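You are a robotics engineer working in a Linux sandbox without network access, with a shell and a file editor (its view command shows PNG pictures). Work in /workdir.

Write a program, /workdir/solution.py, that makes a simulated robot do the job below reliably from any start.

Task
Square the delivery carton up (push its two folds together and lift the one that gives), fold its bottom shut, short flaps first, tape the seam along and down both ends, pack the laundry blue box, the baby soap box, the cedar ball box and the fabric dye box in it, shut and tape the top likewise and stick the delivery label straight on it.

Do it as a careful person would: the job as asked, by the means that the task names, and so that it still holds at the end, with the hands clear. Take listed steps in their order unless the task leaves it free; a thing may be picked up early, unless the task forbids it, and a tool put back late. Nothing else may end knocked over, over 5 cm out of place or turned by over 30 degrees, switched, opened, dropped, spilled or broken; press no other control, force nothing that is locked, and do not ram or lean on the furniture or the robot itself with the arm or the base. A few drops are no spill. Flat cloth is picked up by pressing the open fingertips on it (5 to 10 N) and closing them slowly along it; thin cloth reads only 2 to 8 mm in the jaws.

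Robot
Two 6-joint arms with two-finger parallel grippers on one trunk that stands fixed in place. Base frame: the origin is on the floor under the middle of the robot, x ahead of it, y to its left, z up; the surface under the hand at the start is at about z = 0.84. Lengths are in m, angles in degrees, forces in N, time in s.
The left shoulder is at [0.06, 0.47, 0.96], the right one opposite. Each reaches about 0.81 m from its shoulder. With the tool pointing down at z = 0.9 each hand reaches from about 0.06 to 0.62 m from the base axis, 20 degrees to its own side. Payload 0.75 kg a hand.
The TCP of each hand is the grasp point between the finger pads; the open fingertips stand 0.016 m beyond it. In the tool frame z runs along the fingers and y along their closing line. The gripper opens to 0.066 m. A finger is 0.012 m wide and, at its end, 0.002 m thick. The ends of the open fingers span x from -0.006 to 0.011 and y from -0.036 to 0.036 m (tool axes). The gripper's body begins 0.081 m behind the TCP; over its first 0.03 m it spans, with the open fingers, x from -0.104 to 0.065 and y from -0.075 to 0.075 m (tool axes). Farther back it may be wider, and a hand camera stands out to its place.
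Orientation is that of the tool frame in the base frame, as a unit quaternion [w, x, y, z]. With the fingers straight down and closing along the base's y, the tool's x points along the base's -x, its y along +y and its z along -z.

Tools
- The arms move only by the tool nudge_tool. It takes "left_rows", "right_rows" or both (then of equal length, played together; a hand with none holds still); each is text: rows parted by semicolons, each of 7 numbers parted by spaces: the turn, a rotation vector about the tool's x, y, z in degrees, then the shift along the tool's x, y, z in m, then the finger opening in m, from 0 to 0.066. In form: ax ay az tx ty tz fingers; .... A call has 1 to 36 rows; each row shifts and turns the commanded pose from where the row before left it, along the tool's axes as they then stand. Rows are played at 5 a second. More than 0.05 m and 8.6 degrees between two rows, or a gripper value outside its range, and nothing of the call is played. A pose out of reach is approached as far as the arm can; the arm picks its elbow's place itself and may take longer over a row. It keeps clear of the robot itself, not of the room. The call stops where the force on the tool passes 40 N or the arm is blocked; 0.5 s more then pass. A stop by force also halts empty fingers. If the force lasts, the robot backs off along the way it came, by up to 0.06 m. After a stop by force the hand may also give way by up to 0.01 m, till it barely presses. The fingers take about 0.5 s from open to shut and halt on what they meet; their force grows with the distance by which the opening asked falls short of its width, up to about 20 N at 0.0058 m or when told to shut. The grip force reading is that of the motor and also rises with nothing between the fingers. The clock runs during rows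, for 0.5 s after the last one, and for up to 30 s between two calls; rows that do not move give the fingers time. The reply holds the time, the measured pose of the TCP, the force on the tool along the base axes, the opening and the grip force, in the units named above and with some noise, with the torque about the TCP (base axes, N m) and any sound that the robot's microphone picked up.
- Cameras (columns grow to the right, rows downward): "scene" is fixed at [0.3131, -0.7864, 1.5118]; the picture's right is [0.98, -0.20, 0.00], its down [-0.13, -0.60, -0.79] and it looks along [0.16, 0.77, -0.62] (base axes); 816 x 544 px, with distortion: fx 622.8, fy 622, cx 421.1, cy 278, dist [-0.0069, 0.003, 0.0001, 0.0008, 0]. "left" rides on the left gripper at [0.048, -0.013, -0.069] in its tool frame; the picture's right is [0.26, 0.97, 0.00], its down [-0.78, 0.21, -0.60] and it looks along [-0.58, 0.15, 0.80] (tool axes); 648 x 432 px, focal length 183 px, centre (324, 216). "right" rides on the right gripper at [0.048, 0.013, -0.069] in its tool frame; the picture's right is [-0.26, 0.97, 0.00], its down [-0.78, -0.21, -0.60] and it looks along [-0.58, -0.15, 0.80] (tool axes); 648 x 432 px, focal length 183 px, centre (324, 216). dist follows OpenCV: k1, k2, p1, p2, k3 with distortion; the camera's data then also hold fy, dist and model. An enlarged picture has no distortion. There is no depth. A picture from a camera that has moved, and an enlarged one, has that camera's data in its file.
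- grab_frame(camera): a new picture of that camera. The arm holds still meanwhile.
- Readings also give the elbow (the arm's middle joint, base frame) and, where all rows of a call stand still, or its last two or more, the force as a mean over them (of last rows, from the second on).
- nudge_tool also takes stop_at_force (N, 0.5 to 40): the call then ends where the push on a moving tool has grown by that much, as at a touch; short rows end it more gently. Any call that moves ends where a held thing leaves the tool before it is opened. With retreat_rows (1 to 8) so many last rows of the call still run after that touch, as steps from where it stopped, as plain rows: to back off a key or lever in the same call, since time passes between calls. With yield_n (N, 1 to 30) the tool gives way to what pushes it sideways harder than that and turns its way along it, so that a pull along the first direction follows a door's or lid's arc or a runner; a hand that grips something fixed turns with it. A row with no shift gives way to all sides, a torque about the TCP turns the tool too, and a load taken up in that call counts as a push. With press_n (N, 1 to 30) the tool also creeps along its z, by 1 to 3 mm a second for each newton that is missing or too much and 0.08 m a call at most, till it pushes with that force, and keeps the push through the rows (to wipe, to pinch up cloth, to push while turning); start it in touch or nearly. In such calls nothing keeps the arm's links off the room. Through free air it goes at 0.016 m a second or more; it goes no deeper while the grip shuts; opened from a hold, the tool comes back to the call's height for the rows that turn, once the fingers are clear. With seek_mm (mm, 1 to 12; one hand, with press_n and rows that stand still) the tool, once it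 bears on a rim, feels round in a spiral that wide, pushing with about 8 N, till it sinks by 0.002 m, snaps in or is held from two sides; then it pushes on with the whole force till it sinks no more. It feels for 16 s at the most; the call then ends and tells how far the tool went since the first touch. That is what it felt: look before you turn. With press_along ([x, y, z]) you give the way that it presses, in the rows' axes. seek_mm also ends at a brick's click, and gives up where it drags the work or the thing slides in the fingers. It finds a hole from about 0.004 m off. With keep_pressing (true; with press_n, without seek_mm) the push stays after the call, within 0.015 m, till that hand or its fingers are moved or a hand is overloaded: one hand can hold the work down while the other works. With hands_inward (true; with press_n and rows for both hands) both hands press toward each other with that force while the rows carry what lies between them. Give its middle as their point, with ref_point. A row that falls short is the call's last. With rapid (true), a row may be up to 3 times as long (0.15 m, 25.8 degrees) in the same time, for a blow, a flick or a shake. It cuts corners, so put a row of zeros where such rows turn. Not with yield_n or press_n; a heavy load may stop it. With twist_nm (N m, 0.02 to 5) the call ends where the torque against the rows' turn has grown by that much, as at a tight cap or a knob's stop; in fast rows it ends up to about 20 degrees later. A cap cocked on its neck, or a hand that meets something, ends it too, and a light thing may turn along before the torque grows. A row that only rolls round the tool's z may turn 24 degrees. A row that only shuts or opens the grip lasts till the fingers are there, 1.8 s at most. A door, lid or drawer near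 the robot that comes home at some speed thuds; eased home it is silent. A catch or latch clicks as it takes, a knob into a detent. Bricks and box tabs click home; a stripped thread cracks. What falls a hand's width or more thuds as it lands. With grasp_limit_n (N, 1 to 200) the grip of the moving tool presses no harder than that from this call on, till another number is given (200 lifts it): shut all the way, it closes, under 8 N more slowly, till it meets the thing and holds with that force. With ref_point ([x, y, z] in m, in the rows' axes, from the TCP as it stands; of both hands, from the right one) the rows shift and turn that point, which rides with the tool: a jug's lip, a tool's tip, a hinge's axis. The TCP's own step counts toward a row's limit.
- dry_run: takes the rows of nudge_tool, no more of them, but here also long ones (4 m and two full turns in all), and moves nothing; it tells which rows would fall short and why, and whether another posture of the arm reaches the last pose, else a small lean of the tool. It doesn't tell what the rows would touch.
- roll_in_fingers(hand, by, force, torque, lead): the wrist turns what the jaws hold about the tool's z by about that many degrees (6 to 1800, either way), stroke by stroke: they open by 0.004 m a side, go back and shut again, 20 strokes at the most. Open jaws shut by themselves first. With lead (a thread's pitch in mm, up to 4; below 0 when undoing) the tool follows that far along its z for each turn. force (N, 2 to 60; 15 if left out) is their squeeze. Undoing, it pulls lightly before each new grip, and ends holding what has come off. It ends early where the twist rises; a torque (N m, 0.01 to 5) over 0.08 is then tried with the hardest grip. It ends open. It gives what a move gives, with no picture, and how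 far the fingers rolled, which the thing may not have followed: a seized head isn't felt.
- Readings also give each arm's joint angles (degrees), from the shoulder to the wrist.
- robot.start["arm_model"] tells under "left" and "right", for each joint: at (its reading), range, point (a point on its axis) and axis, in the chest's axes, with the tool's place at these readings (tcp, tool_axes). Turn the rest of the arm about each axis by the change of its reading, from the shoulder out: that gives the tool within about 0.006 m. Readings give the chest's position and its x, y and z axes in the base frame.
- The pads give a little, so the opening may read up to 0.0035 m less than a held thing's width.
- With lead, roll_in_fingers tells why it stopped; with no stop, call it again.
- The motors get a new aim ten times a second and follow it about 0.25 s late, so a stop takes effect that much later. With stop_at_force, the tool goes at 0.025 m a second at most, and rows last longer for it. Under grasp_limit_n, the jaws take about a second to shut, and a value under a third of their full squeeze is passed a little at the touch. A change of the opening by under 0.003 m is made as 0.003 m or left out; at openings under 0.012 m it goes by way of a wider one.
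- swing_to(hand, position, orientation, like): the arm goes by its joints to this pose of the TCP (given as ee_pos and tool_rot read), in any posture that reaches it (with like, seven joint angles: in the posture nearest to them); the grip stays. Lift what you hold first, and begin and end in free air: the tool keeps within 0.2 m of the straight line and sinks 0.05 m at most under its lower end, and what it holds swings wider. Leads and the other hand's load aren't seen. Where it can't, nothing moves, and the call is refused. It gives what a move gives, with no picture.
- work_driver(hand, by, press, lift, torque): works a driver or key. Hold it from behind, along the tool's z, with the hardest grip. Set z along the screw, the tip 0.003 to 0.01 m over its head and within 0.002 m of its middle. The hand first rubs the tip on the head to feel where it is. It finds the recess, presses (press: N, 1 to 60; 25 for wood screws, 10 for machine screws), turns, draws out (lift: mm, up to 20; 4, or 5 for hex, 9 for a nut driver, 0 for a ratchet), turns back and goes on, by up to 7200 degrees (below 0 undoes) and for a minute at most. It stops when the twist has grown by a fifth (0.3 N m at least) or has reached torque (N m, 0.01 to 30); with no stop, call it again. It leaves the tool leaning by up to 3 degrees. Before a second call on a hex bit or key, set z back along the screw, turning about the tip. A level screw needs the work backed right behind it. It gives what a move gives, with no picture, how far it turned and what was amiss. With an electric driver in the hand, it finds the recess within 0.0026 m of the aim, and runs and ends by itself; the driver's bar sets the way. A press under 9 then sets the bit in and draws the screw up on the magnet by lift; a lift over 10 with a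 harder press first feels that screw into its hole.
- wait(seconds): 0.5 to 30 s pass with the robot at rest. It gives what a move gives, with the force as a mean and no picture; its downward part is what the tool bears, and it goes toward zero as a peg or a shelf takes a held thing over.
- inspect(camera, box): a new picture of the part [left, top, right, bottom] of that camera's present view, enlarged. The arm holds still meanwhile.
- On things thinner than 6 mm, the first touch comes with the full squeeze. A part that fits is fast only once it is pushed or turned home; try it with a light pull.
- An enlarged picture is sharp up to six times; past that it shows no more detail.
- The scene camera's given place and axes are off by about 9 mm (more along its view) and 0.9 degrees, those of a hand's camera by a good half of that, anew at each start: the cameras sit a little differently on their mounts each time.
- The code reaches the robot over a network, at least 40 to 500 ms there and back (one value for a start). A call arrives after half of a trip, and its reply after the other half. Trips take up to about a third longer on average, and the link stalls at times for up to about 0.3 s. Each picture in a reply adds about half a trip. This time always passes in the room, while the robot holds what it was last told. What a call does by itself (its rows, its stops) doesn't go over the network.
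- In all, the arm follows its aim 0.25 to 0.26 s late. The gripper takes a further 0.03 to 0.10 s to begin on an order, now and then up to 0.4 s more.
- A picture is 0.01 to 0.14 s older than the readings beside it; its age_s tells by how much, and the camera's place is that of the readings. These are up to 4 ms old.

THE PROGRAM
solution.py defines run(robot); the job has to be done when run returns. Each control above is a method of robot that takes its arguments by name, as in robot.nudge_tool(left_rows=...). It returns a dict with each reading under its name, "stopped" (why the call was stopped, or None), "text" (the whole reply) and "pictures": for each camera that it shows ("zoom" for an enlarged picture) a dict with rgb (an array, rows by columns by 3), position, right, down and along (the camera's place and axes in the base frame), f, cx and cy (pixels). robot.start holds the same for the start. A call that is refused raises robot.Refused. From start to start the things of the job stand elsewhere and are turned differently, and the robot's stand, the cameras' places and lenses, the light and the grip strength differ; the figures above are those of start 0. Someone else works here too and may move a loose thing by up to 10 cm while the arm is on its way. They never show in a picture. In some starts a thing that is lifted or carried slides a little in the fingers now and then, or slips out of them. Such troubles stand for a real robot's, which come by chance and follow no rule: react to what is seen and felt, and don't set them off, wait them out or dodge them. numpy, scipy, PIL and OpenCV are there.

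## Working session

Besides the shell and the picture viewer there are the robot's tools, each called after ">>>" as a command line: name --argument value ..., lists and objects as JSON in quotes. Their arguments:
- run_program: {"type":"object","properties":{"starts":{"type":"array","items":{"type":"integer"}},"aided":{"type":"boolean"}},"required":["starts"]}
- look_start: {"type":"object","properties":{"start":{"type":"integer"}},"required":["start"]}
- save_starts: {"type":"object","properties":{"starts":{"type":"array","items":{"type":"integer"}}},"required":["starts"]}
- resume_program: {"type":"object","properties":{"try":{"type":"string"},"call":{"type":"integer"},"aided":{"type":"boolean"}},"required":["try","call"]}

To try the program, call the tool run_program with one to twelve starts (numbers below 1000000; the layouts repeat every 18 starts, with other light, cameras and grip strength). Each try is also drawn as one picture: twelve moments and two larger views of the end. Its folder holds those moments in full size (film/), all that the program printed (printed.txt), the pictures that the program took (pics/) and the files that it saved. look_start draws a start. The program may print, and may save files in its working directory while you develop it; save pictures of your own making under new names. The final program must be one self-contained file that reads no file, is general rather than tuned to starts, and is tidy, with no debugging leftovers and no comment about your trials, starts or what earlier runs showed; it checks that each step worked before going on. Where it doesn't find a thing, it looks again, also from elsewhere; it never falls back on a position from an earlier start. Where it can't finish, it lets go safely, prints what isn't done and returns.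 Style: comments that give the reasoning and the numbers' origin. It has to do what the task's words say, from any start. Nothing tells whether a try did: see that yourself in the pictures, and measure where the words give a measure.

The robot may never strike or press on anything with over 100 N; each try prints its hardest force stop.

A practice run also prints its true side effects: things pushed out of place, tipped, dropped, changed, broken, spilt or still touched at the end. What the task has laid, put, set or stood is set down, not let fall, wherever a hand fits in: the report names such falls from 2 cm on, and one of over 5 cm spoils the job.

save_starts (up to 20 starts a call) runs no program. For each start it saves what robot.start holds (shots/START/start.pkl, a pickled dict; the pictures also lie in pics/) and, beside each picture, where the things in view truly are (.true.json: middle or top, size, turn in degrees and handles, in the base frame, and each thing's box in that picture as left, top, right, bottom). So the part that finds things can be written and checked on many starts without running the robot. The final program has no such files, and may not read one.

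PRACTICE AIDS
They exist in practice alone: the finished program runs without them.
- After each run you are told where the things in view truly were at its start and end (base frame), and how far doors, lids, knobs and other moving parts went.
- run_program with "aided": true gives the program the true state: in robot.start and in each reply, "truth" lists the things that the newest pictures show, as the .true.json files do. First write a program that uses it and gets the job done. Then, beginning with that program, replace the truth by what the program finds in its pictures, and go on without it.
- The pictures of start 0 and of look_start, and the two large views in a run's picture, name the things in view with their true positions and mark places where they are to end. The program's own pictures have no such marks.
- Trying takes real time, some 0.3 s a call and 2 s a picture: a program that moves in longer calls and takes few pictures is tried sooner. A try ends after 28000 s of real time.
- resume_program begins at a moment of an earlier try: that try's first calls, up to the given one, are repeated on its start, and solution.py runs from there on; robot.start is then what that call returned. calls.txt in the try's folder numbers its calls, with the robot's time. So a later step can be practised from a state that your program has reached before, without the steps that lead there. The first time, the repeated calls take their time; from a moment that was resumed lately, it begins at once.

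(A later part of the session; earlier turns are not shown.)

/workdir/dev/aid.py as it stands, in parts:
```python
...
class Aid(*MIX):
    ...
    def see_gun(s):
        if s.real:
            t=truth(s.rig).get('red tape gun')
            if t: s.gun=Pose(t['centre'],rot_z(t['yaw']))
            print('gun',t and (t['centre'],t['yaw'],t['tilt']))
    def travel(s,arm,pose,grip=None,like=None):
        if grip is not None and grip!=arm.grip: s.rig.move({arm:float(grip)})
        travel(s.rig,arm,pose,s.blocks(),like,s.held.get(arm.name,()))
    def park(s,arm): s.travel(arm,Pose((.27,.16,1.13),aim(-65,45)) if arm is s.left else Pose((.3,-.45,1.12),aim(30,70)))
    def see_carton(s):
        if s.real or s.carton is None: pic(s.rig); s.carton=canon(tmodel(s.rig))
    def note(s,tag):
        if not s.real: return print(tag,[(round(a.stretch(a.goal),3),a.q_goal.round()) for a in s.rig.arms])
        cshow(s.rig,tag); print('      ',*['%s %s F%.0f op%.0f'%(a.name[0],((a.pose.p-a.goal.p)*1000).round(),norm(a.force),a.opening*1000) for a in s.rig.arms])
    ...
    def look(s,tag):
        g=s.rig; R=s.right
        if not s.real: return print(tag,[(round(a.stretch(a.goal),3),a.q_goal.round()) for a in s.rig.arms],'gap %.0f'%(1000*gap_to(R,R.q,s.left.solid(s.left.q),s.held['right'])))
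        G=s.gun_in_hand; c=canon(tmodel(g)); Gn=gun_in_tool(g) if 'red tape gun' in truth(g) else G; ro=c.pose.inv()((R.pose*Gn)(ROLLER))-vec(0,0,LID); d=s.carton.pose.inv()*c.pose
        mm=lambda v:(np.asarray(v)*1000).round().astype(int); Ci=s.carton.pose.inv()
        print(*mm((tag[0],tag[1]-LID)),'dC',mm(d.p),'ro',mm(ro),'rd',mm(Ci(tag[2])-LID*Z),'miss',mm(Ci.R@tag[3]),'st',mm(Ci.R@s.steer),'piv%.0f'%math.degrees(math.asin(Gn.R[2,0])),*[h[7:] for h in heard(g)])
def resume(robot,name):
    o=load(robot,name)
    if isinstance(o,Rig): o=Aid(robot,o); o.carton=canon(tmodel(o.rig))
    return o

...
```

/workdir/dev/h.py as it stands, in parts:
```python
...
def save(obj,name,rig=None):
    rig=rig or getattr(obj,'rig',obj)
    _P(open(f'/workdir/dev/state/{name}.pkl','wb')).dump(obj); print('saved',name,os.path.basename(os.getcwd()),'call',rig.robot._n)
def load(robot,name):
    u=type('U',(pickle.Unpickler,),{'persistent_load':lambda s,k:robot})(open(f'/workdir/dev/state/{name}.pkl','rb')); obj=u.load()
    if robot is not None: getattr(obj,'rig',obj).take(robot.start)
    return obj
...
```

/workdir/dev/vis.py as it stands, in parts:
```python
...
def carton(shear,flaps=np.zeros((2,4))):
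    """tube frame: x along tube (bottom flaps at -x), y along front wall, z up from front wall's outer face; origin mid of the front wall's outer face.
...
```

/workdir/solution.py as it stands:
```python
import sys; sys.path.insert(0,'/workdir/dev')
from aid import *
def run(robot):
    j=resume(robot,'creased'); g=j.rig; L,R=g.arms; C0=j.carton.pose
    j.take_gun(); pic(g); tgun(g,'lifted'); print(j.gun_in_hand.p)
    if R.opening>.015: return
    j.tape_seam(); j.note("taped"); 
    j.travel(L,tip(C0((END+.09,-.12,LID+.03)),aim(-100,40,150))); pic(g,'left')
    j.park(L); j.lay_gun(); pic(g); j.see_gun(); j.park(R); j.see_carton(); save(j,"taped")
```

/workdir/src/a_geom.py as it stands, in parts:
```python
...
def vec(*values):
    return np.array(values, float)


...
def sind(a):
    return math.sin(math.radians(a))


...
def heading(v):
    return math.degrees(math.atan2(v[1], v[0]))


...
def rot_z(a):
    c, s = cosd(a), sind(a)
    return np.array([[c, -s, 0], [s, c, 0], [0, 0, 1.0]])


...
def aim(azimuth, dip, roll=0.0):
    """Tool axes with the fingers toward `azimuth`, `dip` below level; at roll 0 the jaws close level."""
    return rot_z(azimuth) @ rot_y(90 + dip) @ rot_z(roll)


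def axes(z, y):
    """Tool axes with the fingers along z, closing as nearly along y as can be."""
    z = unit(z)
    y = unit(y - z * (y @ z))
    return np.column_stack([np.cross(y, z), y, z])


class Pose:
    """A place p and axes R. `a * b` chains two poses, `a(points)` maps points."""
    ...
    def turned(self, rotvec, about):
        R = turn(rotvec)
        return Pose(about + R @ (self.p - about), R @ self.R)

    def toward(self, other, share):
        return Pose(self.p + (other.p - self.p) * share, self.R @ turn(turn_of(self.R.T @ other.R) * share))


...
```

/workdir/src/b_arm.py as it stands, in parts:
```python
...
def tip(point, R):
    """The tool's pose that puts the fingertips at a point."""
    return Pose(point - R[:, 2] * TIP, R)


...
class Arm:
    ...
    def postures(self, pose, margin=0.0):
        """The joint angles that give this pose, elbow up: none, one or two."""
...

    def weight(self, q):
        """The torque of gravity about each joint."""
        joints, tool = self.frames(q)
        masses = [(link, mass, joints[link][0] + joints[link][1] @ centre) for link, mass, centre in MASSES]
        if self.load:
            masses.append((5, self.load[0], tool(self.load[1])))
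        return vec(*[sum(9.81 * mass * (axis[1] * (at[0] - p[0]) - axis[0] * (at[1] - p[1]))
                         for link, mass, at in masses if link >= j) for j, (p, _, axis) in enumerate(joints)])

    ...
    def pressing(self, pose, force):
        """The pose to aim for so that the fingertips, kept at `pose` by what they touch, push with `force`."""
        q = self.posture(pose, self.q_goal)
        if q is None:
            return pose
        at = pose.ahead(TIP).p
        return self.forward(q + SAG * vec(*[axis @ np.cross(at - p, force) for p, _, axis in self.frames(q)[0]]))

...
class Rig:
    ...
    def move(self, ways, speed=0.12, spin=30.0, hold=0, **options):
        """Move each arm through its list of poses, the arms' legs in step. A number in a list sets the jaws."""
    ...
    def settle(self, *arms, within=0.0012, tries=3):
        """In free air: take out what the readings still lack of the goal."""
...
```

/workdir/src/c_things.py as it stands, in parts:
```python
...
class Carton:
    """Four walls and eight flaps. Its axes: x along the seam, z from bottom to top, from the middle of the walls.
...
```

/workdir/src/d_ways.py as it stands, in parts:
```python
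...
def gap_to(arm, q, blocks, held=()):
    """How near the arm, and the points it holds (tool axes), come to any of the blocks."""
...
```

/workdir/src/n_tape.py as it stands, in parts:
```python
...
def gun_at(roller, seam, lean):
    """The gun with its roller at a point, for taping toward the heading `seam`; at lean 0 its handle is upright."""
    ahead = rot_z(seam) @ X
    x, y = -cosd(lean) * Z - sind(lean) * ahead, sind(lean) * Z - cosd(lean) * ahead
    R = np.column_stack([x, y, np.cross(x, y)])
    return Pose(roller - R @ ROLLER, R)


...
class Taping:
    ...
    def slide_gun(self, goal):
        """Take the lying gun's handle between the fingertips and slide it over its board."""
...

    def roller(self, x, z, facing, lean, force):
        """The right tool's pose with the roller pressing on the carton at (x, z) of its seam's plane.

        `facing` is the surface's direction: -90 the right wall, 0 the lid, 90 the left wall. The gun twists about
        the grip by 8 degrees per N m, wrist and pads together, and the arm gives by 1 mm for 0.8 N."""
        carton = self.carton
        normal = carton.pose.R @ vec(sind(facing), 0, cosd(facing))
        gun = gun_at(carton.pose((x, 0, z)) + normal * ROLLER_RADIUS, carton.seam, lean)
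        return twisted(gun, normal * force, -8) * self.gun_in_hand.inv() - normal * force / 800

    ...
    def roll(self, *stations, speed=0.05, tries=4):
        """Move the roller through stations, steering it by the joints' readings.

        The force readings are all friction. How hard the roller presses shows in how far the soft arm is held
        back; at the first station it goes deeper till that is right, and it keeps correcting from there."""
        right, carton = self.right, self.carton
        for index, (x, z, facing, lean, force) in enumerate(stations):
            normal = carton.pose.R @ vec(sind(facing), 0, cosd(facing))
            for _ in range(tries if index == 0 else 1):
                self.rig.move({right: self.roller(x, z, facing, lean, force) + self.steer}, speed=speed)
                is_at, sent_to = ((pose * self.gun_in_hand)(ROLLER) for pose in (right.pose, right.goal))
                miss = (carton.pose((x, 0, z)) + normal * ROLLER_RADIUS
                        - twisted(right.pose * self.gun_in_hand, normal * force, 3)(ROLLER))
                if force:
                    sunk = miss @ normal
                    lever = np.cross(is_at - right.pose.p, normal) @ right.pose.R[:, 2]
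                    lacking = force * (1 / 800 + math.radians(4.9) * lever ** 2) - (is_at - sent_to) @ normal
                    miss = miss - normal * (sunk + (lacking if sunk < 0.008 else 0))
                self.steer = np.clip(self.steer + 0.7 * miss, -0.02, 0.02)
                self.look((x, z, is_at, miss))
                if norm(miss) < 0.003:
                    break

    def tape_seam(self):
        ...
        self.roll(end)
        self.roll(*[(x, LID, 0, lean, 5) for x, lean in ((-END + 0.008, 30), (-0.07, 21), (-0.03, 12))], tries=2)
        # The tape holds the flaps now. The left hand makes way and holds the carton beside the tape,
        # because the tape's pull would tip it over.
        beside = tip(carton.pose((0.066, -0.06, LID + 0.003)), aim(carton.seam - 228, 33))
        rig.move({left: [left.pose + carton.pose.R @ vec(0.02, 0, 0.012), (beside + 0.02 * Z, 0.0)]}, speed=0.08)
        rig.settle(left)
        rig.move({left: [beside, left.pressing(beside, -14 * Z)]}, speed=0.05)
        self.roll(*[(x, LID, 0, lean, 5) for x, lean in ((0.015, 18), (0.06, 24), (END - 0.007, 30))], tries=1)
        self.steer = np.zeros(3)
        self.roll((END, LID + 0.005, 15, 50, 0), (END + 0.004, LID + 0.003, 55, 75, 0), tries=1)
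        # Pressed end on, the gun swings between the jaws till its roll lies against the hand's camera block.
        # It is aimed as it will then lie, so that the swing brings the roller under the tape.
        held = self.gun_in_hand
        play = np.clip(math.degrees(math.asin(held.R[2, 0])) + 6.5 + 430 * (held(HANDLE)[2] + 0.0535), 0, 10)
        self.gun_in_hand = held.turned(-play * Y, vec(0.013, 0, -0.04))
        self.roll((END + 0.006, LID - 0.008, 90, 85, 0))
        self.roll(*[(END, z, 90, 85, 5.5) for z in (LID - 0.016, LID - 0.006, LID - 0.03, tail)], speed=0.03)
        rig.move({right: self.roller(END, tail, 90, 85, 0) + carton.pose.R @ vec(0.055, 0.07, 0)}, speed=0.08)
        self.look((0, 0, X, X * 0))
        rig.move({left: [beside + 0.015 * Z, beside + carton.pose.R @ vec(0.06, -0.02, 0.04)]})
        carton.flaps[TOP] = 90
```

>>> resume_program --try "061_start0" --call 97 --aided true

```text
start 0: the program ran to its end; ended at 318 s after 75 calls; force stops 0; side effects: none; picture: runs/074_start0/film.png
truly, at the start (base frame, m): laundry blue box middle [0.439, 0.193, 0.869], turned -89.0 degrees; delivery carton inside top [0.4, -0.115, 0.918], turned -90.0 degrees; baby soap box middle [0.442, 0.083, 0.868], turned -89.0 degrees; cedar ball box middle [0.354, 0.191, 0.87], turned -89.0 degrees; fabric dye box middle [0.357, 0.081, 0.867], turned -89.0 degrees; delivery label middle [0.566, 0.141, 0.926], turned -89.0 degrees; delivery carton left bottom flap middle [0.36, -0.08, 0.848], turned to 0.0 degrees (shut 90.0, open 0.0); goods board middle [0.486, 0.139, 0.845], turned -89.0 degrees; delivery carton front bottom flap middle [0.356, -0.115, 0.842], turned to 0.0 degrees (shut 90.0, open 0.0); delivery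 carton left wall middle [0.445, -0.08, 0.848], turned to 2.0 degrees (shut 90.0, open 0.0); delivery carton back bottom flap middle [0.356, -0.265, 0.851], turned to 0.0 degrees (shut 90.0, open 0.0); label feeder middle [0.592, 0.142, 0.888], turned -89.0 degrees; delivery carton right bottom flap middle [0.36, -0.3, 0.844], turned to -0.0 degrees (shut 90.0, open 0.0); delivery carton back wall middle [0.445, -0.265, 0.851], turned to 178.0 degrees (shut 90.0, open 0.0); delivery carton left top flap middle [0.53, -0.08, 0.848], turned to 0.0 degrees (shut 90.0, open 0.0); delivery carton front top flap middle [0.534, -0.115, 0.842], turned to 0.0 degrees (shut 90.0, open 0.0)
truly, at the end (base frame, m): delivery carton middle [0.441, -0.149, 0.966], turned 124.0 degrees; laundry blue box middle [0.439, 0.193, 0.869], turned -89.0 degrees; delivery carton inside top [0.377, -0.191, 1.011], turned 124.0 degrees; baby soap box middle [0.442, 0.084, 0.868], turned -88.0 degrees; cedar ball box middle [0.354, 0.191, 0.87], turned -89.0 degrees; delivery label middle [0.566, 0.141, 0.926], turned -89.0 degrees; red tape gun middle [0.322, -0.472, 0.88], turned 5.0 degrees; delivery carton left bottom flap middle [0.418, -0.249, 1.013], turned to 90.0 degrees (shut 90.0, open 0.0); delivery carton left wall middle [0.438, -0.282, 0.966], turned to 87.7 degrees (shut 90.0, open 0.0); delivery carton back bottom flap middle [0.342, -0.208, 1.017], turned to 90.1 degrees (shut 90.0, open 0.0); delivery carton back wall middle [0.31, -0.229, 0.966], turned to 92.3 degrees (shut 90.0, open 0.0); delivery carton right wall middle [0.313, -0.096, 0.966], turned to 87.7 degrees (shut 90.0, open 0.0); delivery carton front bottom flap middle [0.409, -0.17, 1.017], turned to 90.3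 degrees (shut 90.0, open 0.0); delivery carton right bottom flap middle [0.333, -0.129, 1.013], turned to 90.0 degrees (shut 90.0, open 0.0); tape gun board middle [0.463, -0.473, 0.845], turned -86.0 degrees; delivery carton left top flap middle [0.437, -0.281, 0.882], turned to 1.1 degrees (shut 90.0, open 0.0)
truly, parts that move: delivery carton left bottom flap turns from 90 (shut) to 0 (open) degrees: 0 at the start, 0 to 90.2 on the way, 90 at the end; delivery carton front bottom flap turns from 90 (shut) to 0 (open) degrees: 0 at the start, 0 to 90.3 on the way, 90.3 at the end; delivery carton left wall turns from 90 (shut) to 0 (open) degrees: 2 at the start, 2 to 87.7 on the way, 87.7 at the end; delivery carton back bottom flap turns from 90 (shut) to 0 (open) degrees: 0 at the start, 0 to 90.3 on the way, 90.1 at the end; delivery carton right bottom flap turns from 90 (shut) to 0 (open) degrees: -0 at the start, -0 to 90.3 on the way, 90 at the end; delivery carton back wall turns from 90 (shut) to 0 (open) degrees: 178 at the start, 92.3 to 178 on the way, 92.3 at the end; delivery carton left top flap turns from 90 (shut) to 0 (open) degrees: 0 at the start, 0 to 1.1 on the way, 1.1 at the end; delivery carton front top flap turns from 90 (shut) to 0 (open) degrees: 0 at the start, 0 to 0.5 on the way, 0.5 at the end
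 rd [-124   -1  -44] miss [-1  1 -3] st [-2  0  3] piv1 rip
-114 -54 dC [1 0 1] ro [-127    1  -53] rd [-123   -1  -43] miss [ 1  1 -4] st [-2  0  0] piv1
-114 -54 dC [1 0 1] ro [-127    1  -53] rd [-123   -1  -44] miss [ 0  1 -3] st [-2  1 -3] piv1
-114 -54 dC [1 0 1] ro [-127    0  -53] rd [-123   -1  -45] miss [ 0  0 -2] st [-2  1 -4] piv1
-114 -30 dC [1 0 0] ro [-127    2  -37] rd [-123    2  -29] miss [ 0 -2  6] st [-2  0  0] piv1 rip
-114 -9 dC [1 0 1] ro [-128    0  -14] rd [-122   -1   -5] miss [1 1 3] st [-1  0  2] piv1 rip
-108 5 dC [ 0 -1  0] ro [-108    1   14] rd [-109    2   14] miss [ 0 -2  4] st [ 0 -1  2] piv1
-108 5 dC [ 0 -1  0] ro [-105   -1   17] rd [-107    0   18] miss [-2  0  0] st [-1 -2  3] piv1
-106 0 dC [ 0 -1  0] ro [-101   -4   13] rd [-102   -3   13] miss [ 0  3 -2] st [-1  1  1] piv1 rip
-106 0 dC [ 0 -1  0] ro [-101    1   13] rd [-102    1   13] miss [ 0 -1 -1] st [-2  0  1] piv0
-70 0 dC [ 0 -1  0] ro [-67   1  13] rd [-68   1  13] miss [-1 -1 -1] st [-2 -1  0] piv1 rip
-30 0 dC [ 0 -1  0] ro [-33  -2  12] rd [-35  -1  12] miss [ 5  1 -1] st [1 0 0] piv1 rip
15 0 dC [ 0 -1  0] ro [17 -2 12] rd [15 -2 12] miss [ 1  2 -1] st [ 2  1 -1] piv1 rip, rip
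60 0 dC [ 0 -1  0] ro [64 -1 13] rd [60 -1 12] miss [2 1 1] st [3 2 0] piv1 rip
106 0 dC [ 0 -1  0] ro [126   0  -2] rd [122   2  -2] miss [-12  -2   0] st [-5  0  0] piv2 rip
114 5 dC [ 0 -1  0] ro [123   1  12] rd [119   2  13] miss [-4 -2  6] st [-2 -1  4] piv1
118 3 dC [ 0 -1  0] ro [129   0   7] rd [126   1  10] miss [ 1 -1  2] st [-1 -2  5] piv1
120 -8 dC [ 0 -1  0] ro [134 -31  -8] rd [130   0  -7] miss [1 0 0] st [-1 -2  5] piv1
114 -16 dC [ 0 -1  0] ro [128 -33 -13] rd [123  -3  -9] miss [-1  3 -3] st [-1 -1  3] piv1
114 -16 dC [ 0 -1  0] ro [129 -34 -13] rd [123  -1  -8] miss [ 0  1 -3] st [-1  0  1] piv1
114 -16 dC [ 0 -1  0] ro [128 -33 -14] rd [123   1  -9] miss [ 0 -1 -2] st [-1 -1 -1] piv2
114 -6 dC [ 0 -1  0] ro [128 -32 -14] rd [123   1 -10] miss [ 0 -1  8] st [-2 -2  5] piv1
114 -30 dC [ 0 -1  0] ro [127 -30 -23] rd [122  -1 -19] miss [ 0  1 -6] st [-2 -1  1] piv0
114 -54 dC [ 0 -1  0] ro [128 -31 -52] rd [122   0 -45] miss [ 0 -1 -4] st [-2 -1 -2] piv1
0 -52 dC [ 0 -1  0] ro [187  42 -62] rd [ -194  -626 -1018] miss [0 0 0] st [-2 -1 -2] piv0 snap
taped n=60 C=[ 0.375 -0.189  0.966] s=123.9 tilt=0 sh=92 up=[90 90 90 90.] dn=[ 0  1  1 -0.]
       l [ 1. -0.  2.] F19 op0 r [-1.  1. -4.] F15 op12
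gun ([0.322, -0.472, 0.88], 5.0, 0)
saved taped 074_start0 call 76
```

```bash
cd /workdir && python3 - <<'E'
import re
p='src/n_tape.py'; s=open(p).read()
s=s.replace("def roller(self, x, z, facing, lean, force):","def roller(self, x, z, facing, lean, force, skew=0.0):")
s=s.replace("""        gun = gun_at(carton.pose((x, 0, z)) + normal * ROLLER_RADIUS, carton.seam, lean)
""","""        gun = gun_at(carton.pose((x, 0, z)) + normal * (ROLLER_RADIUS + 0.024 * abs(sind(skew))), carton.seam, lean)
        gun = gun.turned(skew * gun.R[:, 1], gun(ROLLER))
""")
s=s.replace("for index, (x, z, facing, lean, force) in enumerate(stations):","for index, station in enumerate(stations):\n            x, z, facing, _, force = station[:5]")
s=s.replace("self.roller(x, z, facing, lean, force) + self.steer","self.roller(*station) + self.steer")
a=s.index("        self.roll((END, LID + 0.005, 15, 50, 0)"); b=s.index("        self.look((0, 0, X, X * 0))")
s=s[:a]+"""        # Pressed end on, the gun would swing aside between the jaws. Held askew, it is pressed against the hand instead.
        self.roll((END, LID + 0.005, 15, 50, 0, 2), (END + 0.004, LID + 0.003, 55, 75, 0, 5), tries=1)
        self.roll((END + 0.006, LID - 0.008, 90, 85, 0, 7.5))
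        self.roll(*[(END, z, 90, 85, 5.5, 7.5) for z in (LID - 0.012, LID - 0.03, tail)], speed=0.03)
        rig.move({right: self.roller(END, tail, 90, 85, 0, 7.5) + carton.pose.R @ vec(0.055, 0.07, 0)}, speed=0.08)
"""+s[b:]
s=s.replace("(END - 0.007, 30))]","(END - 0.013, 30))]")
open(p,'w').write(s)
E
python3 dev/dry.py 2>&1 | tail -5
```

```text
NEAR run:7 tape_seam:162 arms 60 room 60 carton 13 stretch 578
NEAR run:7 tape_seam:164 arms 60 room 60 carton 41 stretch 574
NEAR run:7 tape_seam:173 arms 60 room 60 carton 46 stretch 576
NEAR run:9 lay_gun:67 arms 60 room -1 carton 138 stretch 208
dry ok
```

>>> resume_program --try "061_start0" --call 97 --aided true

```text
start 0: the program ran to its end; ended at 319 s after 76 calls; force stops 0; side effects: none; picture: runs/075_start0/film.png
truly, at the start (base frame, m): laundry blue box middle [0.439, 0.193, 0.869], turned -89.0 degrees; delivery carton inside top [0.4, -0.115, 0.918], turned -90.0 degrees; baby soap box middle [0.442, 0.083, 0.868], turned -89.0 degrees; cedar ball box middle [0.354, 0.191, 0.87], turned -89.0 degrees; fabric dye box middle [0.357, 0.081, 0.867], turned -89.0 degrees; delivery label middle [0.566, 0.141, 0.926], turned -89.0 degrees; delivery carton left bottom flap middle [0.36, -0.08, 0.848], turned to 0.0 degrees (shut 90.0, open 0.0); goods board middle [0.486, 0.139, 0.845], turned -89.0 degrees; delivery carton front bottom flap middle [0.356, -0.115, 0.842], turned to 0.0 degrees (shut 90.0, open 0.0); delivery carton left wall middle [0.445, -0.08, 0.848], turned to 2.0 degrees (shut 90.0, open 0.0); delivery carton back bottom flap middle [0.356, -0.265, 0.851], turned to 0.0 degrees (shut 90.0, open 0.0); label feeder middle [0.592, 0.142, 0.888],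 turned -89.0 degrees; delivery carton right bottom flap middle [0.36, -0.3, 0.844], turned to -0.0 degrees (shut 90.0, open 0.0); delivery carton back wall middle [0.445, -0.265, 0.851], turned to 178.0 degrees (shut 90.0, open 0.0); delivery carton left top flap middle [0.53, -0.08, 0.848], turned to 0.0 degrees (shut 90.0, open 0.0); delivery carton front top flap middle [0.534, -0.115, 0.842], turned to 0.0 degrees (shut 90.0, open 0.0)
truly, at the end (base frame, m): delivery carton middle [0.441, -0.149, 0.966], turned 125.0 degrees; laundry blue box middle [0.439, 0.193, 0.869], turned -89.0 degrees; delivery carton inside top [0.378, -0.193, 1.011], turned 125.0 degrees; baby soap box middle [0.442, 0.084, 0.868], turned -88.0 degrees; cedar ball box middle [0.354, 0.191, 0.87], turned -89.0 degrees; delivery label middle [0.566, 0.141, 0.926], turned -89.0 degrees; red tape gun middle [0.322, -0.471, 0.88], turned 5.0 degrees; delivery carton left bottom flap middle [0.419, -0.25, 1.013], turned to 90.0 degrees (shut 90.0, open 0.0); delivery carton back bottom flap middle [0.343, -0.21, 1.017], turned to 90.1 degrees (shut 90.0, open 0.0); delivery carton left wall middle [0.44, -0.282, 0.966], turned to 87.6 degrees (shut 90.0, open 0.0); delivery carton back wall middle [0.311, -0.231, 0.966], turned to 92.4 degrees (shut 90.0, open 0.0); delivery carton right wall middle [0.313, -0.098, 0.966], turned to 87.6 degrees (shut 90.0, open 0.0); delivery carton front bottom flap middle [0.41, -0.171, 1.017], turned to 90.3 degrees (shut 90.0, open 0.0); tape gun board middle [0.463, -0.473, 0.845], turned -86.0 degrees; delivery carton right bottom flap middle [0.333, -0.13, 1.013], turned to 90.0 degrees (shut 90.0, open 0.0); delivery carton left top flap middle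 [0.439, -0.282, 0.882], turned to 1.1 degrees (shut 90.0, open 0.0)
truly, parts that move: delivery carton left bottom flap turns from 90 (shut) to 0 (open) degrees: 0 at the start, 0 to 90.2 on the way, 90 at the end; delivery carton front bottom flap turns from 90 (shut) to 0 (open) degrees: 0 at the start, 0 to 90.3 on the way, 90.3 at the end; delivery carton left wall turns from 90 (shut) to 0 (open) degrees: 2 at the start, 2 to 87.7 on the way, 87.6 at the end; delivery carton back bottom flap turns from 90 (shut) to 0 (open) degrees: 0 at the start, 0 to 90.3 on the way, 90.1 at the end; delivery carton right bottom flap turns from 90 (shut) to 0 (open) degrees: -0 at the start, -0 to 90.2 on the way, 90 at the end; delivery carton back wall turns from 90 (shut) to 0 (open) degrees: 178 at the start, 92.3 to 178 on the way, 92.4 at the end; delivery carton left top flap turns from 90 (shut) to 0 (open) degrees: 0 at the start, 0 to 1.1 on the way, 1.1 at the end; delivery carton front top flap turns from 90 (shut) to 0 (open) degrees: 0 at the start, 0 to 0.8 on the way, 0.6 at the end
55] rd [-136   -3  -58] miss [1 3 5] st [1 2 4] piv1
-124 -54 dC [0 0 0] ro [-133    1  -54] rd [-135    1  -56] miss [ 0 -1  3] st [0 2 6] piv1
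-124 -54 dC [0 0 0] ro [-134    2  -51] rd [-136    1  -54] miss [ 0 -1  1] st [0 1 6] piv1
-114 -54 dC [2 0 1] ro [-127   -1  -46] rd [-124    0  -41] miss [-3  0 -6] st [-2  1  2] piv1 rip
-114 -54 dC [2 0 2] ro [-127    0  -48] rd [-123    1  -41] miss [ 0 -1 -6] st [-2  0 -2] piv1
-114 -54 dC [2 0 1] ro [-128    0  -53] rd [-124    0  -46] miss [-1  0 -1] st [-2  0 -3] piv1
-114 -30 dC [1 0 1] ro [-128    2  -35] rd [-124    2  -29] miss [-1 -2  6] st [-3 -1  1] piv1 rip
-114 -9 dC [2 0 1] ro [-128    1  -12] rd [-124   -1   -6] miss [0 0 4] st [-2 -1  3] piv1 rip
-108 5 dC [ 0 -1  0] ro [-105    1   13] rd [-110    1   15] miss [ 1 -1  3] st [ 1 -1  2] piv0
-108 5 dC [ 0 -1  0] ro [-99  -1  16] rd [-106    1   17] miss [-3 -1  1] st [-1 -2  3] piv1
-108 5 dC [ 0 -1  0] ro [-101   -3   15] rd [-107    0   16] miss [-2  0  2] st [-2 -2  4] piv1
-106 0 dC [ 0 -1  0] ro [-100   -4   13] rd [-104   -4   14] miss [ 1  4 -2] st [-1  1  3] piv1 rip
-106 0 dC [ 0 -1  0] ro [-100    0   13] rd [-104    0   14] miss [ 2  0 -1] st [0 2 2] piv0
-70 0 dC [ 0 -1  0] ro [-62   0  13] rd [-68   0  13] miss [-1  0 -2] st [-1  1  1] piv1 rip
-30 0 dC [ 0 -1  0] ro [-28  -1  12] rd [-32   0  12] miss [ 2  0 -2] st [1 1 0] piv1 rip
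15 0 dC [ 0 -1  0] ro [23 -1 12] rd [15 -1 12] miss [1 1 0] st [2 2 0] piv1 rip, rip
60 0 dC [ 0 -1  0] ro [67 -4 12] rd [60 -2 13] miss [2 2 1] st [3 3 0] piv1 rip
100 0 dC [ 0 -1  0] ro [124   1   2] rd [115   3   3] miss [-12  -3   0] st [-5  1  0] piv1 rip
114 5 dC [ 0 -1  0] ro [127   0   9] rd [120   1  12] miss [-5 -1  6] st [-3 -1  4] piv1
118 3 dC [ 0 -1  0] ro [133  -1   7] rd [127  -1  12] miss [0 1 0] st [-4  0  4] piv1
120 -8 dC [ 0 -1  0] ro [138  -3 -16] rd [132   0  -8] miss [-1  0  2] st [-4  0  5] piv2
114 -12 dC [-1 -1  0] ro [128  -1 -12] rd [122  -1  -6] miss [-1  0 -2] st [-5  0  4] piv0 rip
114 -30 dC [-1 -1  0] ro [129   0 -30] rd [121   1 -23] miss [-1 -1 -3] st [-6  0  2] piv1 rip
114 -54 dC [-1 -1  0] ro [129   1 -54] rd [121   0 -46] miss [ 0  0 -3] st [-6  0  0] piv0 rip
0 -52 dC [-1 -1  0] ro [194  69 -67] rd [ -194  -626 -1018] miss [0 0 0] st [-6  0  0] piv1
taped n=60 C=[ 0.376 -0.19   0.966] s=124.6 tilt=0 sh=92 up=[90 90 90 90.] dn=[ 1  1  1 -0.]
       l [ 1. -0.  3.] F18 op0 r [ 0.  1. -4.] F14 op12
gun ([0.322, -0.471, 0.88], 5.0, 0)
saved taped 075_start0 call 77
```

```bash
cd /workdir && cat dev/two.py; python3 dev/two.py left scene; grep -n "" runs/075_start0/printed.txt | head -5
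```

```text
import glob,cv2,numpy as np,sys
run=sorted(glob.glob('/workdir/runs/*'),key=lambda p:int(p.split('/')[-1].split('_')[0]))[-1]; ims=[]
for a in sys.argv[1:]:
    cam,k=(a.split(':')+['-1'])[:2]; im=cv2.imread(sorted(glob.glob(f'{run}/pics/*_{cam}.png'))[int(k)])
    if cam=='scene': im=im[112:544,100:748]
    ims.append(cv2.resize(im,(510,340),interpolation=cv2.INTER_AREA))
cv2.imwrite('/tmp/m.png',(255*(np.hstack(ims)/255.)**.75).astype(np.uint8))
1:gun ([0.32, -0.473, 0.88], 4.0, 0)
2:lifted gun [0.319, -0.471, 0.997] 5.0 1 in tool: c [-73.  18. -55.] h [ 21.  -0. -55.] op 0.0114
3:[-0.072  0.017 -0.053]
4:gun tilt 1.0 [-0.073  0.021 -0.052]
5:-124 -54 dC [0 0 0] ro [-135   -2  -55] rd [-136   -3  -58] miss [1 3 5] st [1 2 4] piv1
```

View /tmp/m.png

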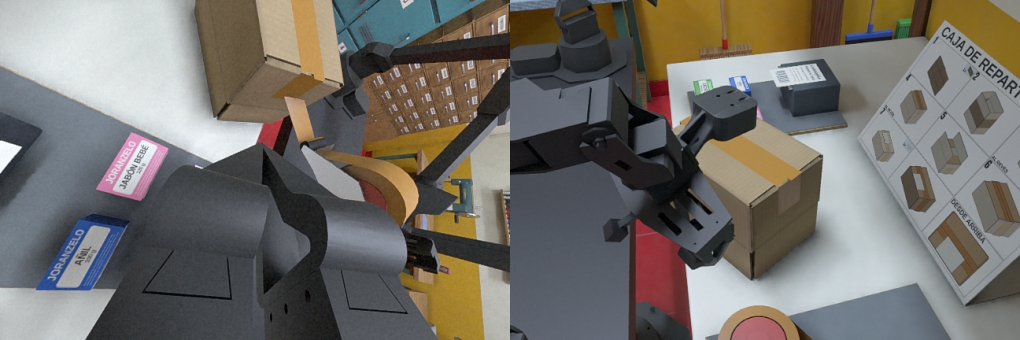

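```bash
cd /workdir && python3 - <<'E'
import cv2,glob,numpy as np
a=cv2.imread(sorted(glob.glob('runs/075_start0/pics/*_scene.png'))[-1])[220:470,370:640]
b=cv2.imread(sorted(glob.glob('runs/075_start0/pics/*_left.png'))[-1])[0:200,240:456]
im=np.hstack([cv2.resize(a,(540,500),interpolation=cv2.INTER_CUBIC),cv2.resize(b,(540,500),interpolation=cv2.INTER_CUBIC)])
cv2.imwrite('/tmp/m.png',(255*(im/255.)**.7).astype(np.uint8))
E
```

```text
(no output)
```

View /tmp/m.png

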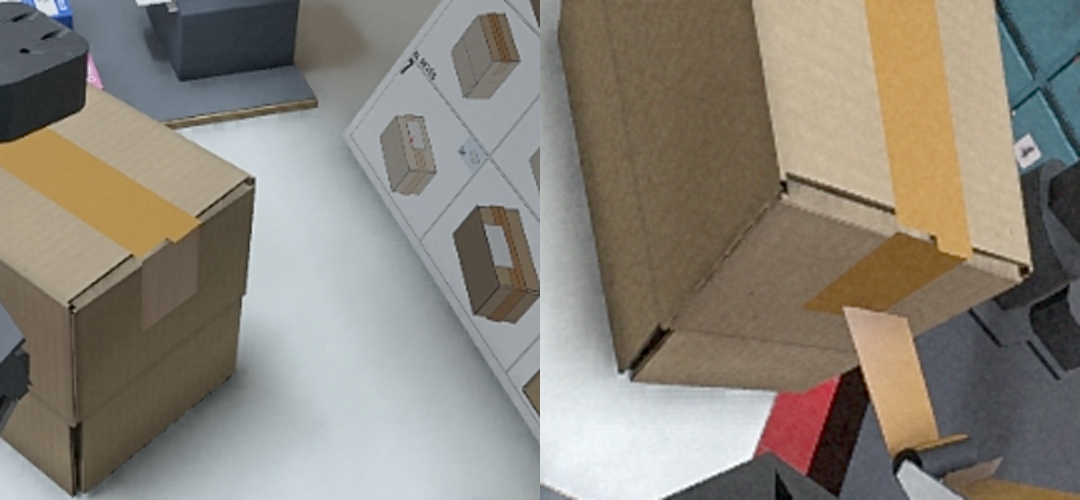

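```bash
cd /workdir
tail -2 runs/075_start0/calls.txt
python3 - <<'E'
p='/workdir/src/n_tape.py'; s=open(p).read()
s=s.replace("carton.pose.R @ vec(0.055, 0.07, 0)}, speed=0.08)","carton.pose.R @ vec(0.075, 0.095, 0.01)}, speed=0.08)")
open(p,'w').write(s)
p='/workdir/src/b_arm.py'; s=open(p).read()
s=s.replace('''    def weight(self, q):''','''    def courses(self, poses, margin=4.0):
        """The ways to go through all these poses without a jump of the joints: each a list of postures."""
        found = []
        for q in self.postures(poses[0], margin):
            way = [q]
            for pose in poses[1:]:
                way += [q for q in self.postures(pose, margin) if np.abs(q - way[-1]).max() < 45][:1]
            if len(way) == len(poses):
                found.append(way)
        return found

    def weight(self, q):''')
open(p,'w').write(s)
E
cat > /tmp/t.py <<'E'
import sys; sys.path.insert(0,'/workdir/dev')
from aid import *
j=load(None,'taped'); L,R=j.rig.arms; print(j.carton.pose.p,j.carton.seam, j.gun.p)
for (dx,dy,cy,s) in ((0,0,-.19,124),(0,0,-.16,120),(.1,-.05,-.22,120),(0,.1,-.12,120),(.05,.05,-.15,120)):
  C=Pose((.37+dx,cy,.9665),rot_z(s)); B=np.concatenate([j.room,j.gun(GUN_BLOCKS)])+vec(dx,dy,0); B[1]-=vec(dx,dy,0); B[0,:4,0]-=.02
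  for arm,side in ((L,1),(R,-1)):
    for way in (1,-1):
      for roll in (90,-90):
        P=tip(C((side*(END-.005),0,-.036)),aim(s+90+90*side,0,roll)); A=C((0,0,-.036))
        poses=[P]+[P.turned(C.R[:,0]*a*way,A)+.05*Z for a in range(0,181,10)]; poses.append(poses[-1]-.052*Z)
        for w in arm.courses(poses): print((dx,dy),arm.name,way,roll,w[0].round(),w[-1].round()[3:],'st %.3f'%max(map(arm.stretch,poses)),'gap %.0f'%(1000*min(gap_to(arm,q,B) for q in w)))
E
python3 /tmp/t.py
```

```text
171 318.9 s swing_to
172 319.0 s grab_frame
[ 0.376 -0.19   0.966] 124.60057733896039 [ 0.322 -0.471  0.88 ]
(0, 0) left 1 90 [-72.  36. 105. -20. -53. 102.] [-20. -54. -78.] st 0.413 gap 13
(0, 0) left 1 -90 [-72.  36. 105. 160.  53. 102.] [160.  54. -78.] st 0.413 gap 13
(0, 0) left -1 90 [-72.  36. 105. 160.  53. -78.] [160.  54. 102.] st 0.413 gap 13
(0, 0) left -1 -90 [-72.  36. 105. -20. -53. -78.] [-20. -54. 102.] st 0.413 gap 13
(0, 0) right 1 90 [  1.  47.  82.  68. 115. -44.] [ 68. 115. 135.] st 0.493 gap -5
(0, 0) right -1 -90 [  1.  47.  82.  68. 115. 136.] [ 68. 115. -45.] st 0.493 gap -3
(0, 0) left 1 90 [-67.  33. 114.  -8. -57.  95.] [ -8. -57. -85.] st 0.380 gap 13
(0, 0) left -1 -90 [-67.  33. 114.  -8. -57. -85.] [ -8. -57.  95.] st 0.380 gap 13
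(0, 0) right 1 90 [  4.  44.  88.  71. 109. -46.] [ 71. 109. 134.] st 0.474 gap -5
(0, 0) right -1 -90 [  4.  44.  88.  71. 109. 134.] [ 71. 109. -46.] st 0.474 gap -3
(0.1, -0.05) left 1 90 [-59.  45.  87.   2. -42.  89.] [  2. -42. -91.] st 0.479 gap 13
(0.1, -0.05) left -1 -90 [-59.  45.  87.   2. -42. -91.] [  2. -42.  89.] st 0.479 gap 13
(0, 0.1) left 1 90 [-64.  29. 122.  -5. -61.  92.] [ -5. -62. -88.] st 0.344 gap 14
(0, 0.1) left -1 -90 [-64.  29. 122.  -5. -61. -88.] [ -5. -62.  92.] st 0.344 gap 14
(0, 0.1) right 1 90 [  8.  45.  87.  75. 106. -44.] [ 75. 106. 136.] st 0.478 gap -10
(0, 0.1) right -1 -90 [  8.  45.  87.  75. 106. 136.] [ 75. 106. -44.] st 0.478 gap -10
(0.05, 0.05) left 1 90 [-60.  34. 110.   0. -54.  90.] [  0. -55. -90.] st 0.394 gap 14
(0.05, 0.05) left -1 -90 [-60.  34. 110.   0. -54. -90.] [  0. -55.  90.] st 0.394 gap 14
(0.05, 0.05) right 1 90 [  4.  52.  71.  75. 111. -36.] [ 75. 111. 143.] st 0.525 gap -5
(0.05, 0.05) right -1 -90 [  4.  52.  71.  75. 111. 144.] [ 75. 111. -37.] st 0.525 gap -4
```

```bash
cd /workdir && cat > /tmp/t.py <<'E'
import sys; sys.path.insert(0,'/workdir/dev')
from aid import *
j=load(None,'taped'); L,R=j.rig.arms
for (dx,dy,cy,s) in ((0,0,-.19,124),(0,0,-.16,120),(.1,-.05,-.19,112),(.1,-.05,-.19,118),(0,.1,-.12,120),(0,.1,-.08,120),(.05,.05,-.12,120)):
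  C=Pose((.37+dx,cy,.9665),rot_z(s)); B=np.concatenate([j.room,j.gun(GUN_BLOCKS)])+vec(dx,dy,0); B[1]-=vec(dx,dy,0); B[0,:4,0]-=.02
  for arm,side in ((R,-1),):
    for way,roll in ((1,90),(-1,-90)):
        P=tip(C((side*(END-.005),0,-.036)),aim(s+90+90*side,0,roll)); A=C((0,0,-.036))
        poses=[P]+[P.turned(C.R[:,0]*a*way,A)+.05*Z for a in range(0,181,10)]; poses.append(poses[-1]-.052*Z)
        for w in arm.courses(poses,1): print((dx,dy,cy,s),way,roll,w[0].round(),'st %.3f'%max(map(arm.stretch,poses)),[[int(1000*gap_to(arm,q,B[k:k+1])) for k in (0,5,6,7,8,9)] for q in (w[0],w[-1])])
E
python3 /tmp/t.py
```

```text
(0, 0, -0.19, 124) 1 90 [  1.  47.  82.  68. 115. -44.] st 0.493 [[15, 60, 26, 60, 33, 14], [13, 60, 27, 60, -4, 6]]
(0, 0, -0.19, 124) -1 -90 [  1.  47.  82.  68. 115. 136.] st 0.493 [[15, 60, 27, 60, -2, 6], [13, 60, 26, 60, 31, 13]]
(0, 0, -0.16, 120) 1 90 [  4.  44.  88.  71. 109. -46.] st 0.474 [[15, 60, 29, 60, 36, 9], [13, 60, 27, 60, -4, 7]]
(0, 0, -0.16, 120) -1 -90 [  4.  44.  88.  71. 109. 134.] st 0.474 [[15, 60, 29, 60, -2, 9], [13, 60, 27, 60, 34, 7]]
(0.1, -0.05, -0.19, 112) 1 90 [ -2.  54.  68.  77. 110. -34.] st 0.533 [[15, 60, 29, 60, 13, -13], [13, 60, 27, 60, -4, -14]]
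(0.1, -0.05, -0.19, 112) -1 -90 [ -2.  54.  68.  77. 110. 146.] st 0.533 [[15, 60, 29, 60, -2, -13], [13, 60, 27, 60, 11, -14]]
(0.1, -0.05, -0.19, 118) 1 90 [ -1.  60.  54.  77. 116. -28.] st 0.563 [[15, 60, 29, 60, 19, 6], [13, 60, 27, 60, -4, 5]]
(0.1, -0.05, -0.19, 118) -1 -90 [ -1.  60.  54.  77. 116. 152.] st 0.563 [[15, 60, 29, 60, -2, 6], [13, 60, 27, 60, 18, 5]]
(0, 0.1, -0.12, 120) 1 90 [  8.  45.  87.  75. 106. -44.] st 0.478 [[15, 60, 4, 60, 21, 1], [13, 60, 2, 60, -4, -4]]
(0, 0.1, -0.12, 120) -1 -90 [  8.  45.  87.  75. 106. 136.] st 0.478 [[15, 60, 4, 60, -2, -2], [13, 60, 2, 60, 19, 0]]
(0, 0.1, -0.08, 120) 1 90 [ 13.  46.  85.  79. 103. -42.] st 0.486 [[15, 60, 29, 60, 26, 3], [13, 60, 27, 60, -4, 1]]
(0, 0.1, -0.08, 120) -1 -90 [ 13.  46.  85.  79. 103. 138.] st 0.486 [[15, 60, 29, 60, -2, 3], [13, 60, 27, 60, 25, 1]]
(0.05, 0.05, -0.12, 120) 1 90 [  8.  53.  70.  77. 109. -35.] st 0.528 [[15, 60, 29, 60, 30, 0], [13, 60, 27, 60, -4, -2]]
(0.05, 0.05, -0.12, 120) -1 -90 [  8.  53.  70.  77. 109. 145.] st 0.528 [[15, 60, 29, 60, -2, 0], [13, 60, 27, 60, 28, -2]]
```

```bash
cd /workdir && cat > src/o_turn.py <<'E'
from n_tape import *
# ---------------------------------------------------------------- turning the carton over


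class Turning:
    def turn_over(self, place):
        """Hold the taped carton between both hands by its end walls, roll it over, and set it down at `place`.

        The hands are 150 mm across and have to clear the table both before and after, which is 180 mm apart in the
        carton's axes. So the jaws are upright, and the axis lies midway between the two."""
        carton, rig = self.carton, self.rig
        pivot = vec(0, 0, (LID - HINGE[0] - FLAP) / 2)

        def hand(arm, axis, roll, out=0.0):
            R = aim(heading(axis.R[:, 0]) + 90 + 90 * arm.side, 0, 90 + roll * -arm.side)
            return tip(axis((arm.side * (END + out), 0, 0)), R)

        def squeezing(axis, roll, force=9.0):
            return {arm: arm.pressing(hand(arm, axis, roll), -axis.R[:, 0] * arm.side * force) for arm in rig.arms}

        def carry(stations, speed):
            ways = [squeezing(*station) for station in stations]
            rig.move({arm: [way[arm] for way in ways] for arm in rig.arms}, speed=speed, spin=25)

        start = Pose(carton.pose(pivot), rot_z(carton.seam))
        end = Pose(vec(*place.p[:2], TABLE + LID - pivot[2]), place.R)
        for arm, like in ((self.right, vec(0, 45, 85, 70, 110, -45)), (self.left, vec(-65, 35, 110, -10, -55, 95))):
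            self.travel(arm, hand(arm, start, 0, 0.03) + 0.025 * Z, 0.032, like)
        rig.move({arm: hand(arm, start, 0, 0.012) for arm in rig.arms}, speed=0.06)
        rig.settle(*rig.arms)
        rig.move({arm: hand(arm, start, 0) for arm in rig.arms}, speed=0.03)
        carry([(start, 0, force) for force in (3, 6, 9)], 0.03)
        self.note('squeezed')
        carry([(start + height * Z, 0) for height in (0.015, 0.03, 0.045)], 0.05)
        self.note('lifted')
        for a in (0, 60, 120):
            carry([(start.toward(end, roll / 180) + 0.045 * Z, roll) for roll in range(a + 5, a + 61, 5)], 0.08)
            self.note('rolled')
        carry([(end + height * Z, 180) for height in (0.03, 0.015, 0.006, 0)], 0.03)
        self.note('down')
        carry([(end, 180, force) for force in (6, 3, 0)], 0.03)
        rig.move({arm: [hand(arm, end, 180, 0.015) + 0.003 * Z, hand(arm, end, 180, 0.035) + 0.04 * Z] for arm in rig.arms},
                 speed=0.06)
        self.carton = Carton(Pose(vec(*place.p[:2], TABLE + LID), place.R), 90, [[90] * 4, [0] * 4])
        self.note('off')
E
cat > solution.py <<'E'
import sys; sys.path.insert(0,'/workdir/dev')
from aid import *
def run(robot):
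    j=resume(robot,'taped'); g=j.rig; L,R=g.arms; C0=j.carton.pose
    j.slide_gun(j.gun-.045*Y); j.see_gun()
    j.turn_over(Pose((.37,-.18,0),rot_z(120)))
    j.park(L); j.park(R); j.see_carton(); j.note('end'); save(j,"flipped")
E
python3 dev/dry.py 2>&1 | tail -8
```

```text
dry ok
```

>>> resume_program --try "075_start0" --call 172 --aided true

```text
start 0: the program ran to its end; ended at 378 s after 32 calls; force stops 0; side effects: none; picture: runs/076_start0/film.png
truly, at the start (base frame, m): laundry blue box middle [0.439, 0.193, 0.869], turned -89.0 degrees; delivery carton inside top [0.4, -0.115, 0.918], turned -90.0 degrees; baby soap box middle [0.442, 0.083, 0.868], turned -89.0 degrees; cedar ball box middle [0.354, 0.191, 0.87], turned -89.0 degrees; fabric dye box middle [0.357, 0.081, 0.867], turned -89.0 degrees; delivery label middle [0.566, 0.141, 0.926], turned -89.0 degrees; delivery carton left bottom flap middle [0.36, -0.08, 0.848], turned to 0.0 degrees (shut 90.0, open 0.0); goods board middle [0.486, 0.139, 0.845], turned -89.0 degrees; delivery carton front bottom flap middle [0.356, -0.115, 0.842], turned to 0.0 degrees (shut 90.0, open 0.0); delivery carton left wall middle [0.445, -0.08, 0.848], turned to 2.0 degrees (shut 90.0, open 0.0); delivery carton back bottom flap middle [0.356, -0.265, 0.851], turned to 0.0 degrees (shut 90.0, open 0.0); label feeder middle [0.592, 0.142, 0.888], turned -89.0 degrees; delivery carton right bottom flap middle [0.36, -0.3, 0.844], turned to -0.0 degrees (shut 90.0, open 0.0); delivery carton back wall middle [0.445, -0.265, 0.851], turned to 178.0 degrees (shut 90.0, open 0.0); delivery carton left top flap middle [0.53, -0.08, 0.848], turned to 0.0 degrees (shut 90.0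, open 0.0); delivery carton front top flap middle [0.534, -0.115, 0.842], turned to 0.0 degrees (shut 90.0, open 0.0)
truly, at the end (base frame, m): delivery carton middle [0.305, -0.217, 0.892], turned 119.0 degrees; laundry blue box middle [0.439, 0.193, 0.869], turned -89.0 degrees; baby soap box middle [0.442, 0.084, 0.868], turned -88.0 degrees; cedar ball box middle [0.354, 0.191, 0.87], turned -89.0 degrees; fabric dye box middle [0.357, 0.081, 0.867], turned -89.0 degrees; delivery label middle [0.566, 0.141, 0.926], turned -89.0 degrees; red tape gun middle [0.32, -0.514, 0.88], turned 6.0 degrees; delivery carton left top flap middle [0.424, -0.275, 0.977], turned to 1.5 degrees (shut 90.0, open 0.0); delivery carton front top flap middle [0.305, -0.217, 0.981], turned to 0.5 degrees (shut 90.0, open 0.0); delivery carton right top flap middle [0.317, -0.08, 0.977], turned to 0.6 degrees (shut 90.0, open 0.0); delivery carton left wall middle [0.425, -0.276, 0.892], turned to 87.6 degrees (shut 90.0, open 0.0); tape gun board middle [0.463, -0.473, 0.845], turned -86.0 degrees; delivery carton right wall middle [0.317, -0.079, 0.892], turned to 87.6 degrees (shut 90.0, open 0.0); goods board middle [0.486, 0.139, 0.845], turned -89.0 degrees; delivery carton left bottom flap middle [0.405, -0.243, 0.846], turned to 89.9 degrees (shut 90.0, open 0.0); delivery carton back top flap middle [0.436, -0.138, 0.981], turned to 1.0 degrees (shut 90.0, open 0.0)
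truly, parts that move: delivery carton left bottom flap turns from 90 (shut) to 0 (open) degrees: 0 at the start, 0 to 90.2 on the way, 89.9 at the end; delivery carton front bottom flap turns from 90 (shut) to 0 (open) degrees: 0 at the start, 0 to 90.3 on the way, 90.2 at the end; delivery carton left wall turns from 90 (shut) to 0 (open) degrees: 2 at the start, 2 to 87.7 on the way, 87.6 at the end; delivery carton back bottom flap turns from 90 (shut) to 0 (open) degrees: 0 at the start, 0 to 90.3 on the way, 90 at the end; delivery carton right bottom flap turns from 90 (shut) to 0 (open) degrees: -0 at the start, -0 to 90.2 on the way, 89.9 at the end; delivery carton back wall turns from 90 (shut) to 0 (open) degrees: 178 at the start, 92.3 to 178 on the way, 92.4 at the end; delivery carton left top flap turns from 90 (shut) to 0 (open) degrees: 0 at the start, 0 to 2.5 on the way, 1.5 at the end; delivery carton front top flap turns from 90 (shut) to 0 (open) degrees: 0 at the start, 0 to 0.8 on the way, 0.5 at the end
gun ([0.32, -0.514, 0.88], 6.0, 0)
squeezed n=22 C=[ 0.376 -0.189  0.967] s=124.8 tilt=0 sh=92 up=[90 90 90 90.] dn=[1 1 1 0.]
       l [-3. -0. -2.] F13 op32 r [ 5. -6. -1.] F21 op32
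lifted n=23 C=[ 0.375 -0.188  1.01 ] s=124.3 tilt=1 sh=92 up=[90 90 90 90.] dn=[1 2 1 0.]
       l [-2.  0. -4.] F9 op32 r [ 3. -6. -2.] F17 op32
rolled n=24 C=[ 0.403 -0.166  0.993] s=123.5 tilt=60 sh=92 up=[90 90 90 90.] dn=[1 2 1 1.]
       l [-2.  0. -1.] F11 op32 r [ 3. -6. -0.] F24 op32
rolled n=25 C=[ 0.403 -0.163  0.951] s=121.2 tilt=59 sh=88 up=[1 2 1 1.] dn=[90 90 90 90.]
       l [ 0.  1. -1.] F12 op32 r [ 4. -6. -0.] F18 op32
rolled n=26 C=[ 0.37  -0.177  0.931] s=118.8 tilt=1 sh=88 up=[1 2 0 1.] dn=[90 90 90 90.]
       l [-0.  2. -2.] F9 op32 r [ 4. -5.  1.] F22 op32
down n=27 C=[ 0.371 -0.177  0.892] s=118.6 tilt=0 sh=88 up=[1 2 0 1.] dn=[90 90 90 90.]
       l [1. 2. 2.] F20 op32 r [ 5. -5.  5.] F10 op31
off n=29 C=[ 0.371 -0.178  0.892] s=118.6 tilt=0 sh=88 up=[1 2 0 1.] dn=[90 90 90 90.]
       l [1. 1. 1.] F13 op32 r [1. 3. 1.] F7 op32
end n=33 C=[ 0.371 -0.178  0.892] s=118.7 tilt=0 sh=88 up=[1 2 0 1.] dn=[90 90 90 90.]
       l [ 1. -1.  2.] F5 op32 r [ 1. -1.  0.] F12 op32
saved flipped 076_start0 call 33
```

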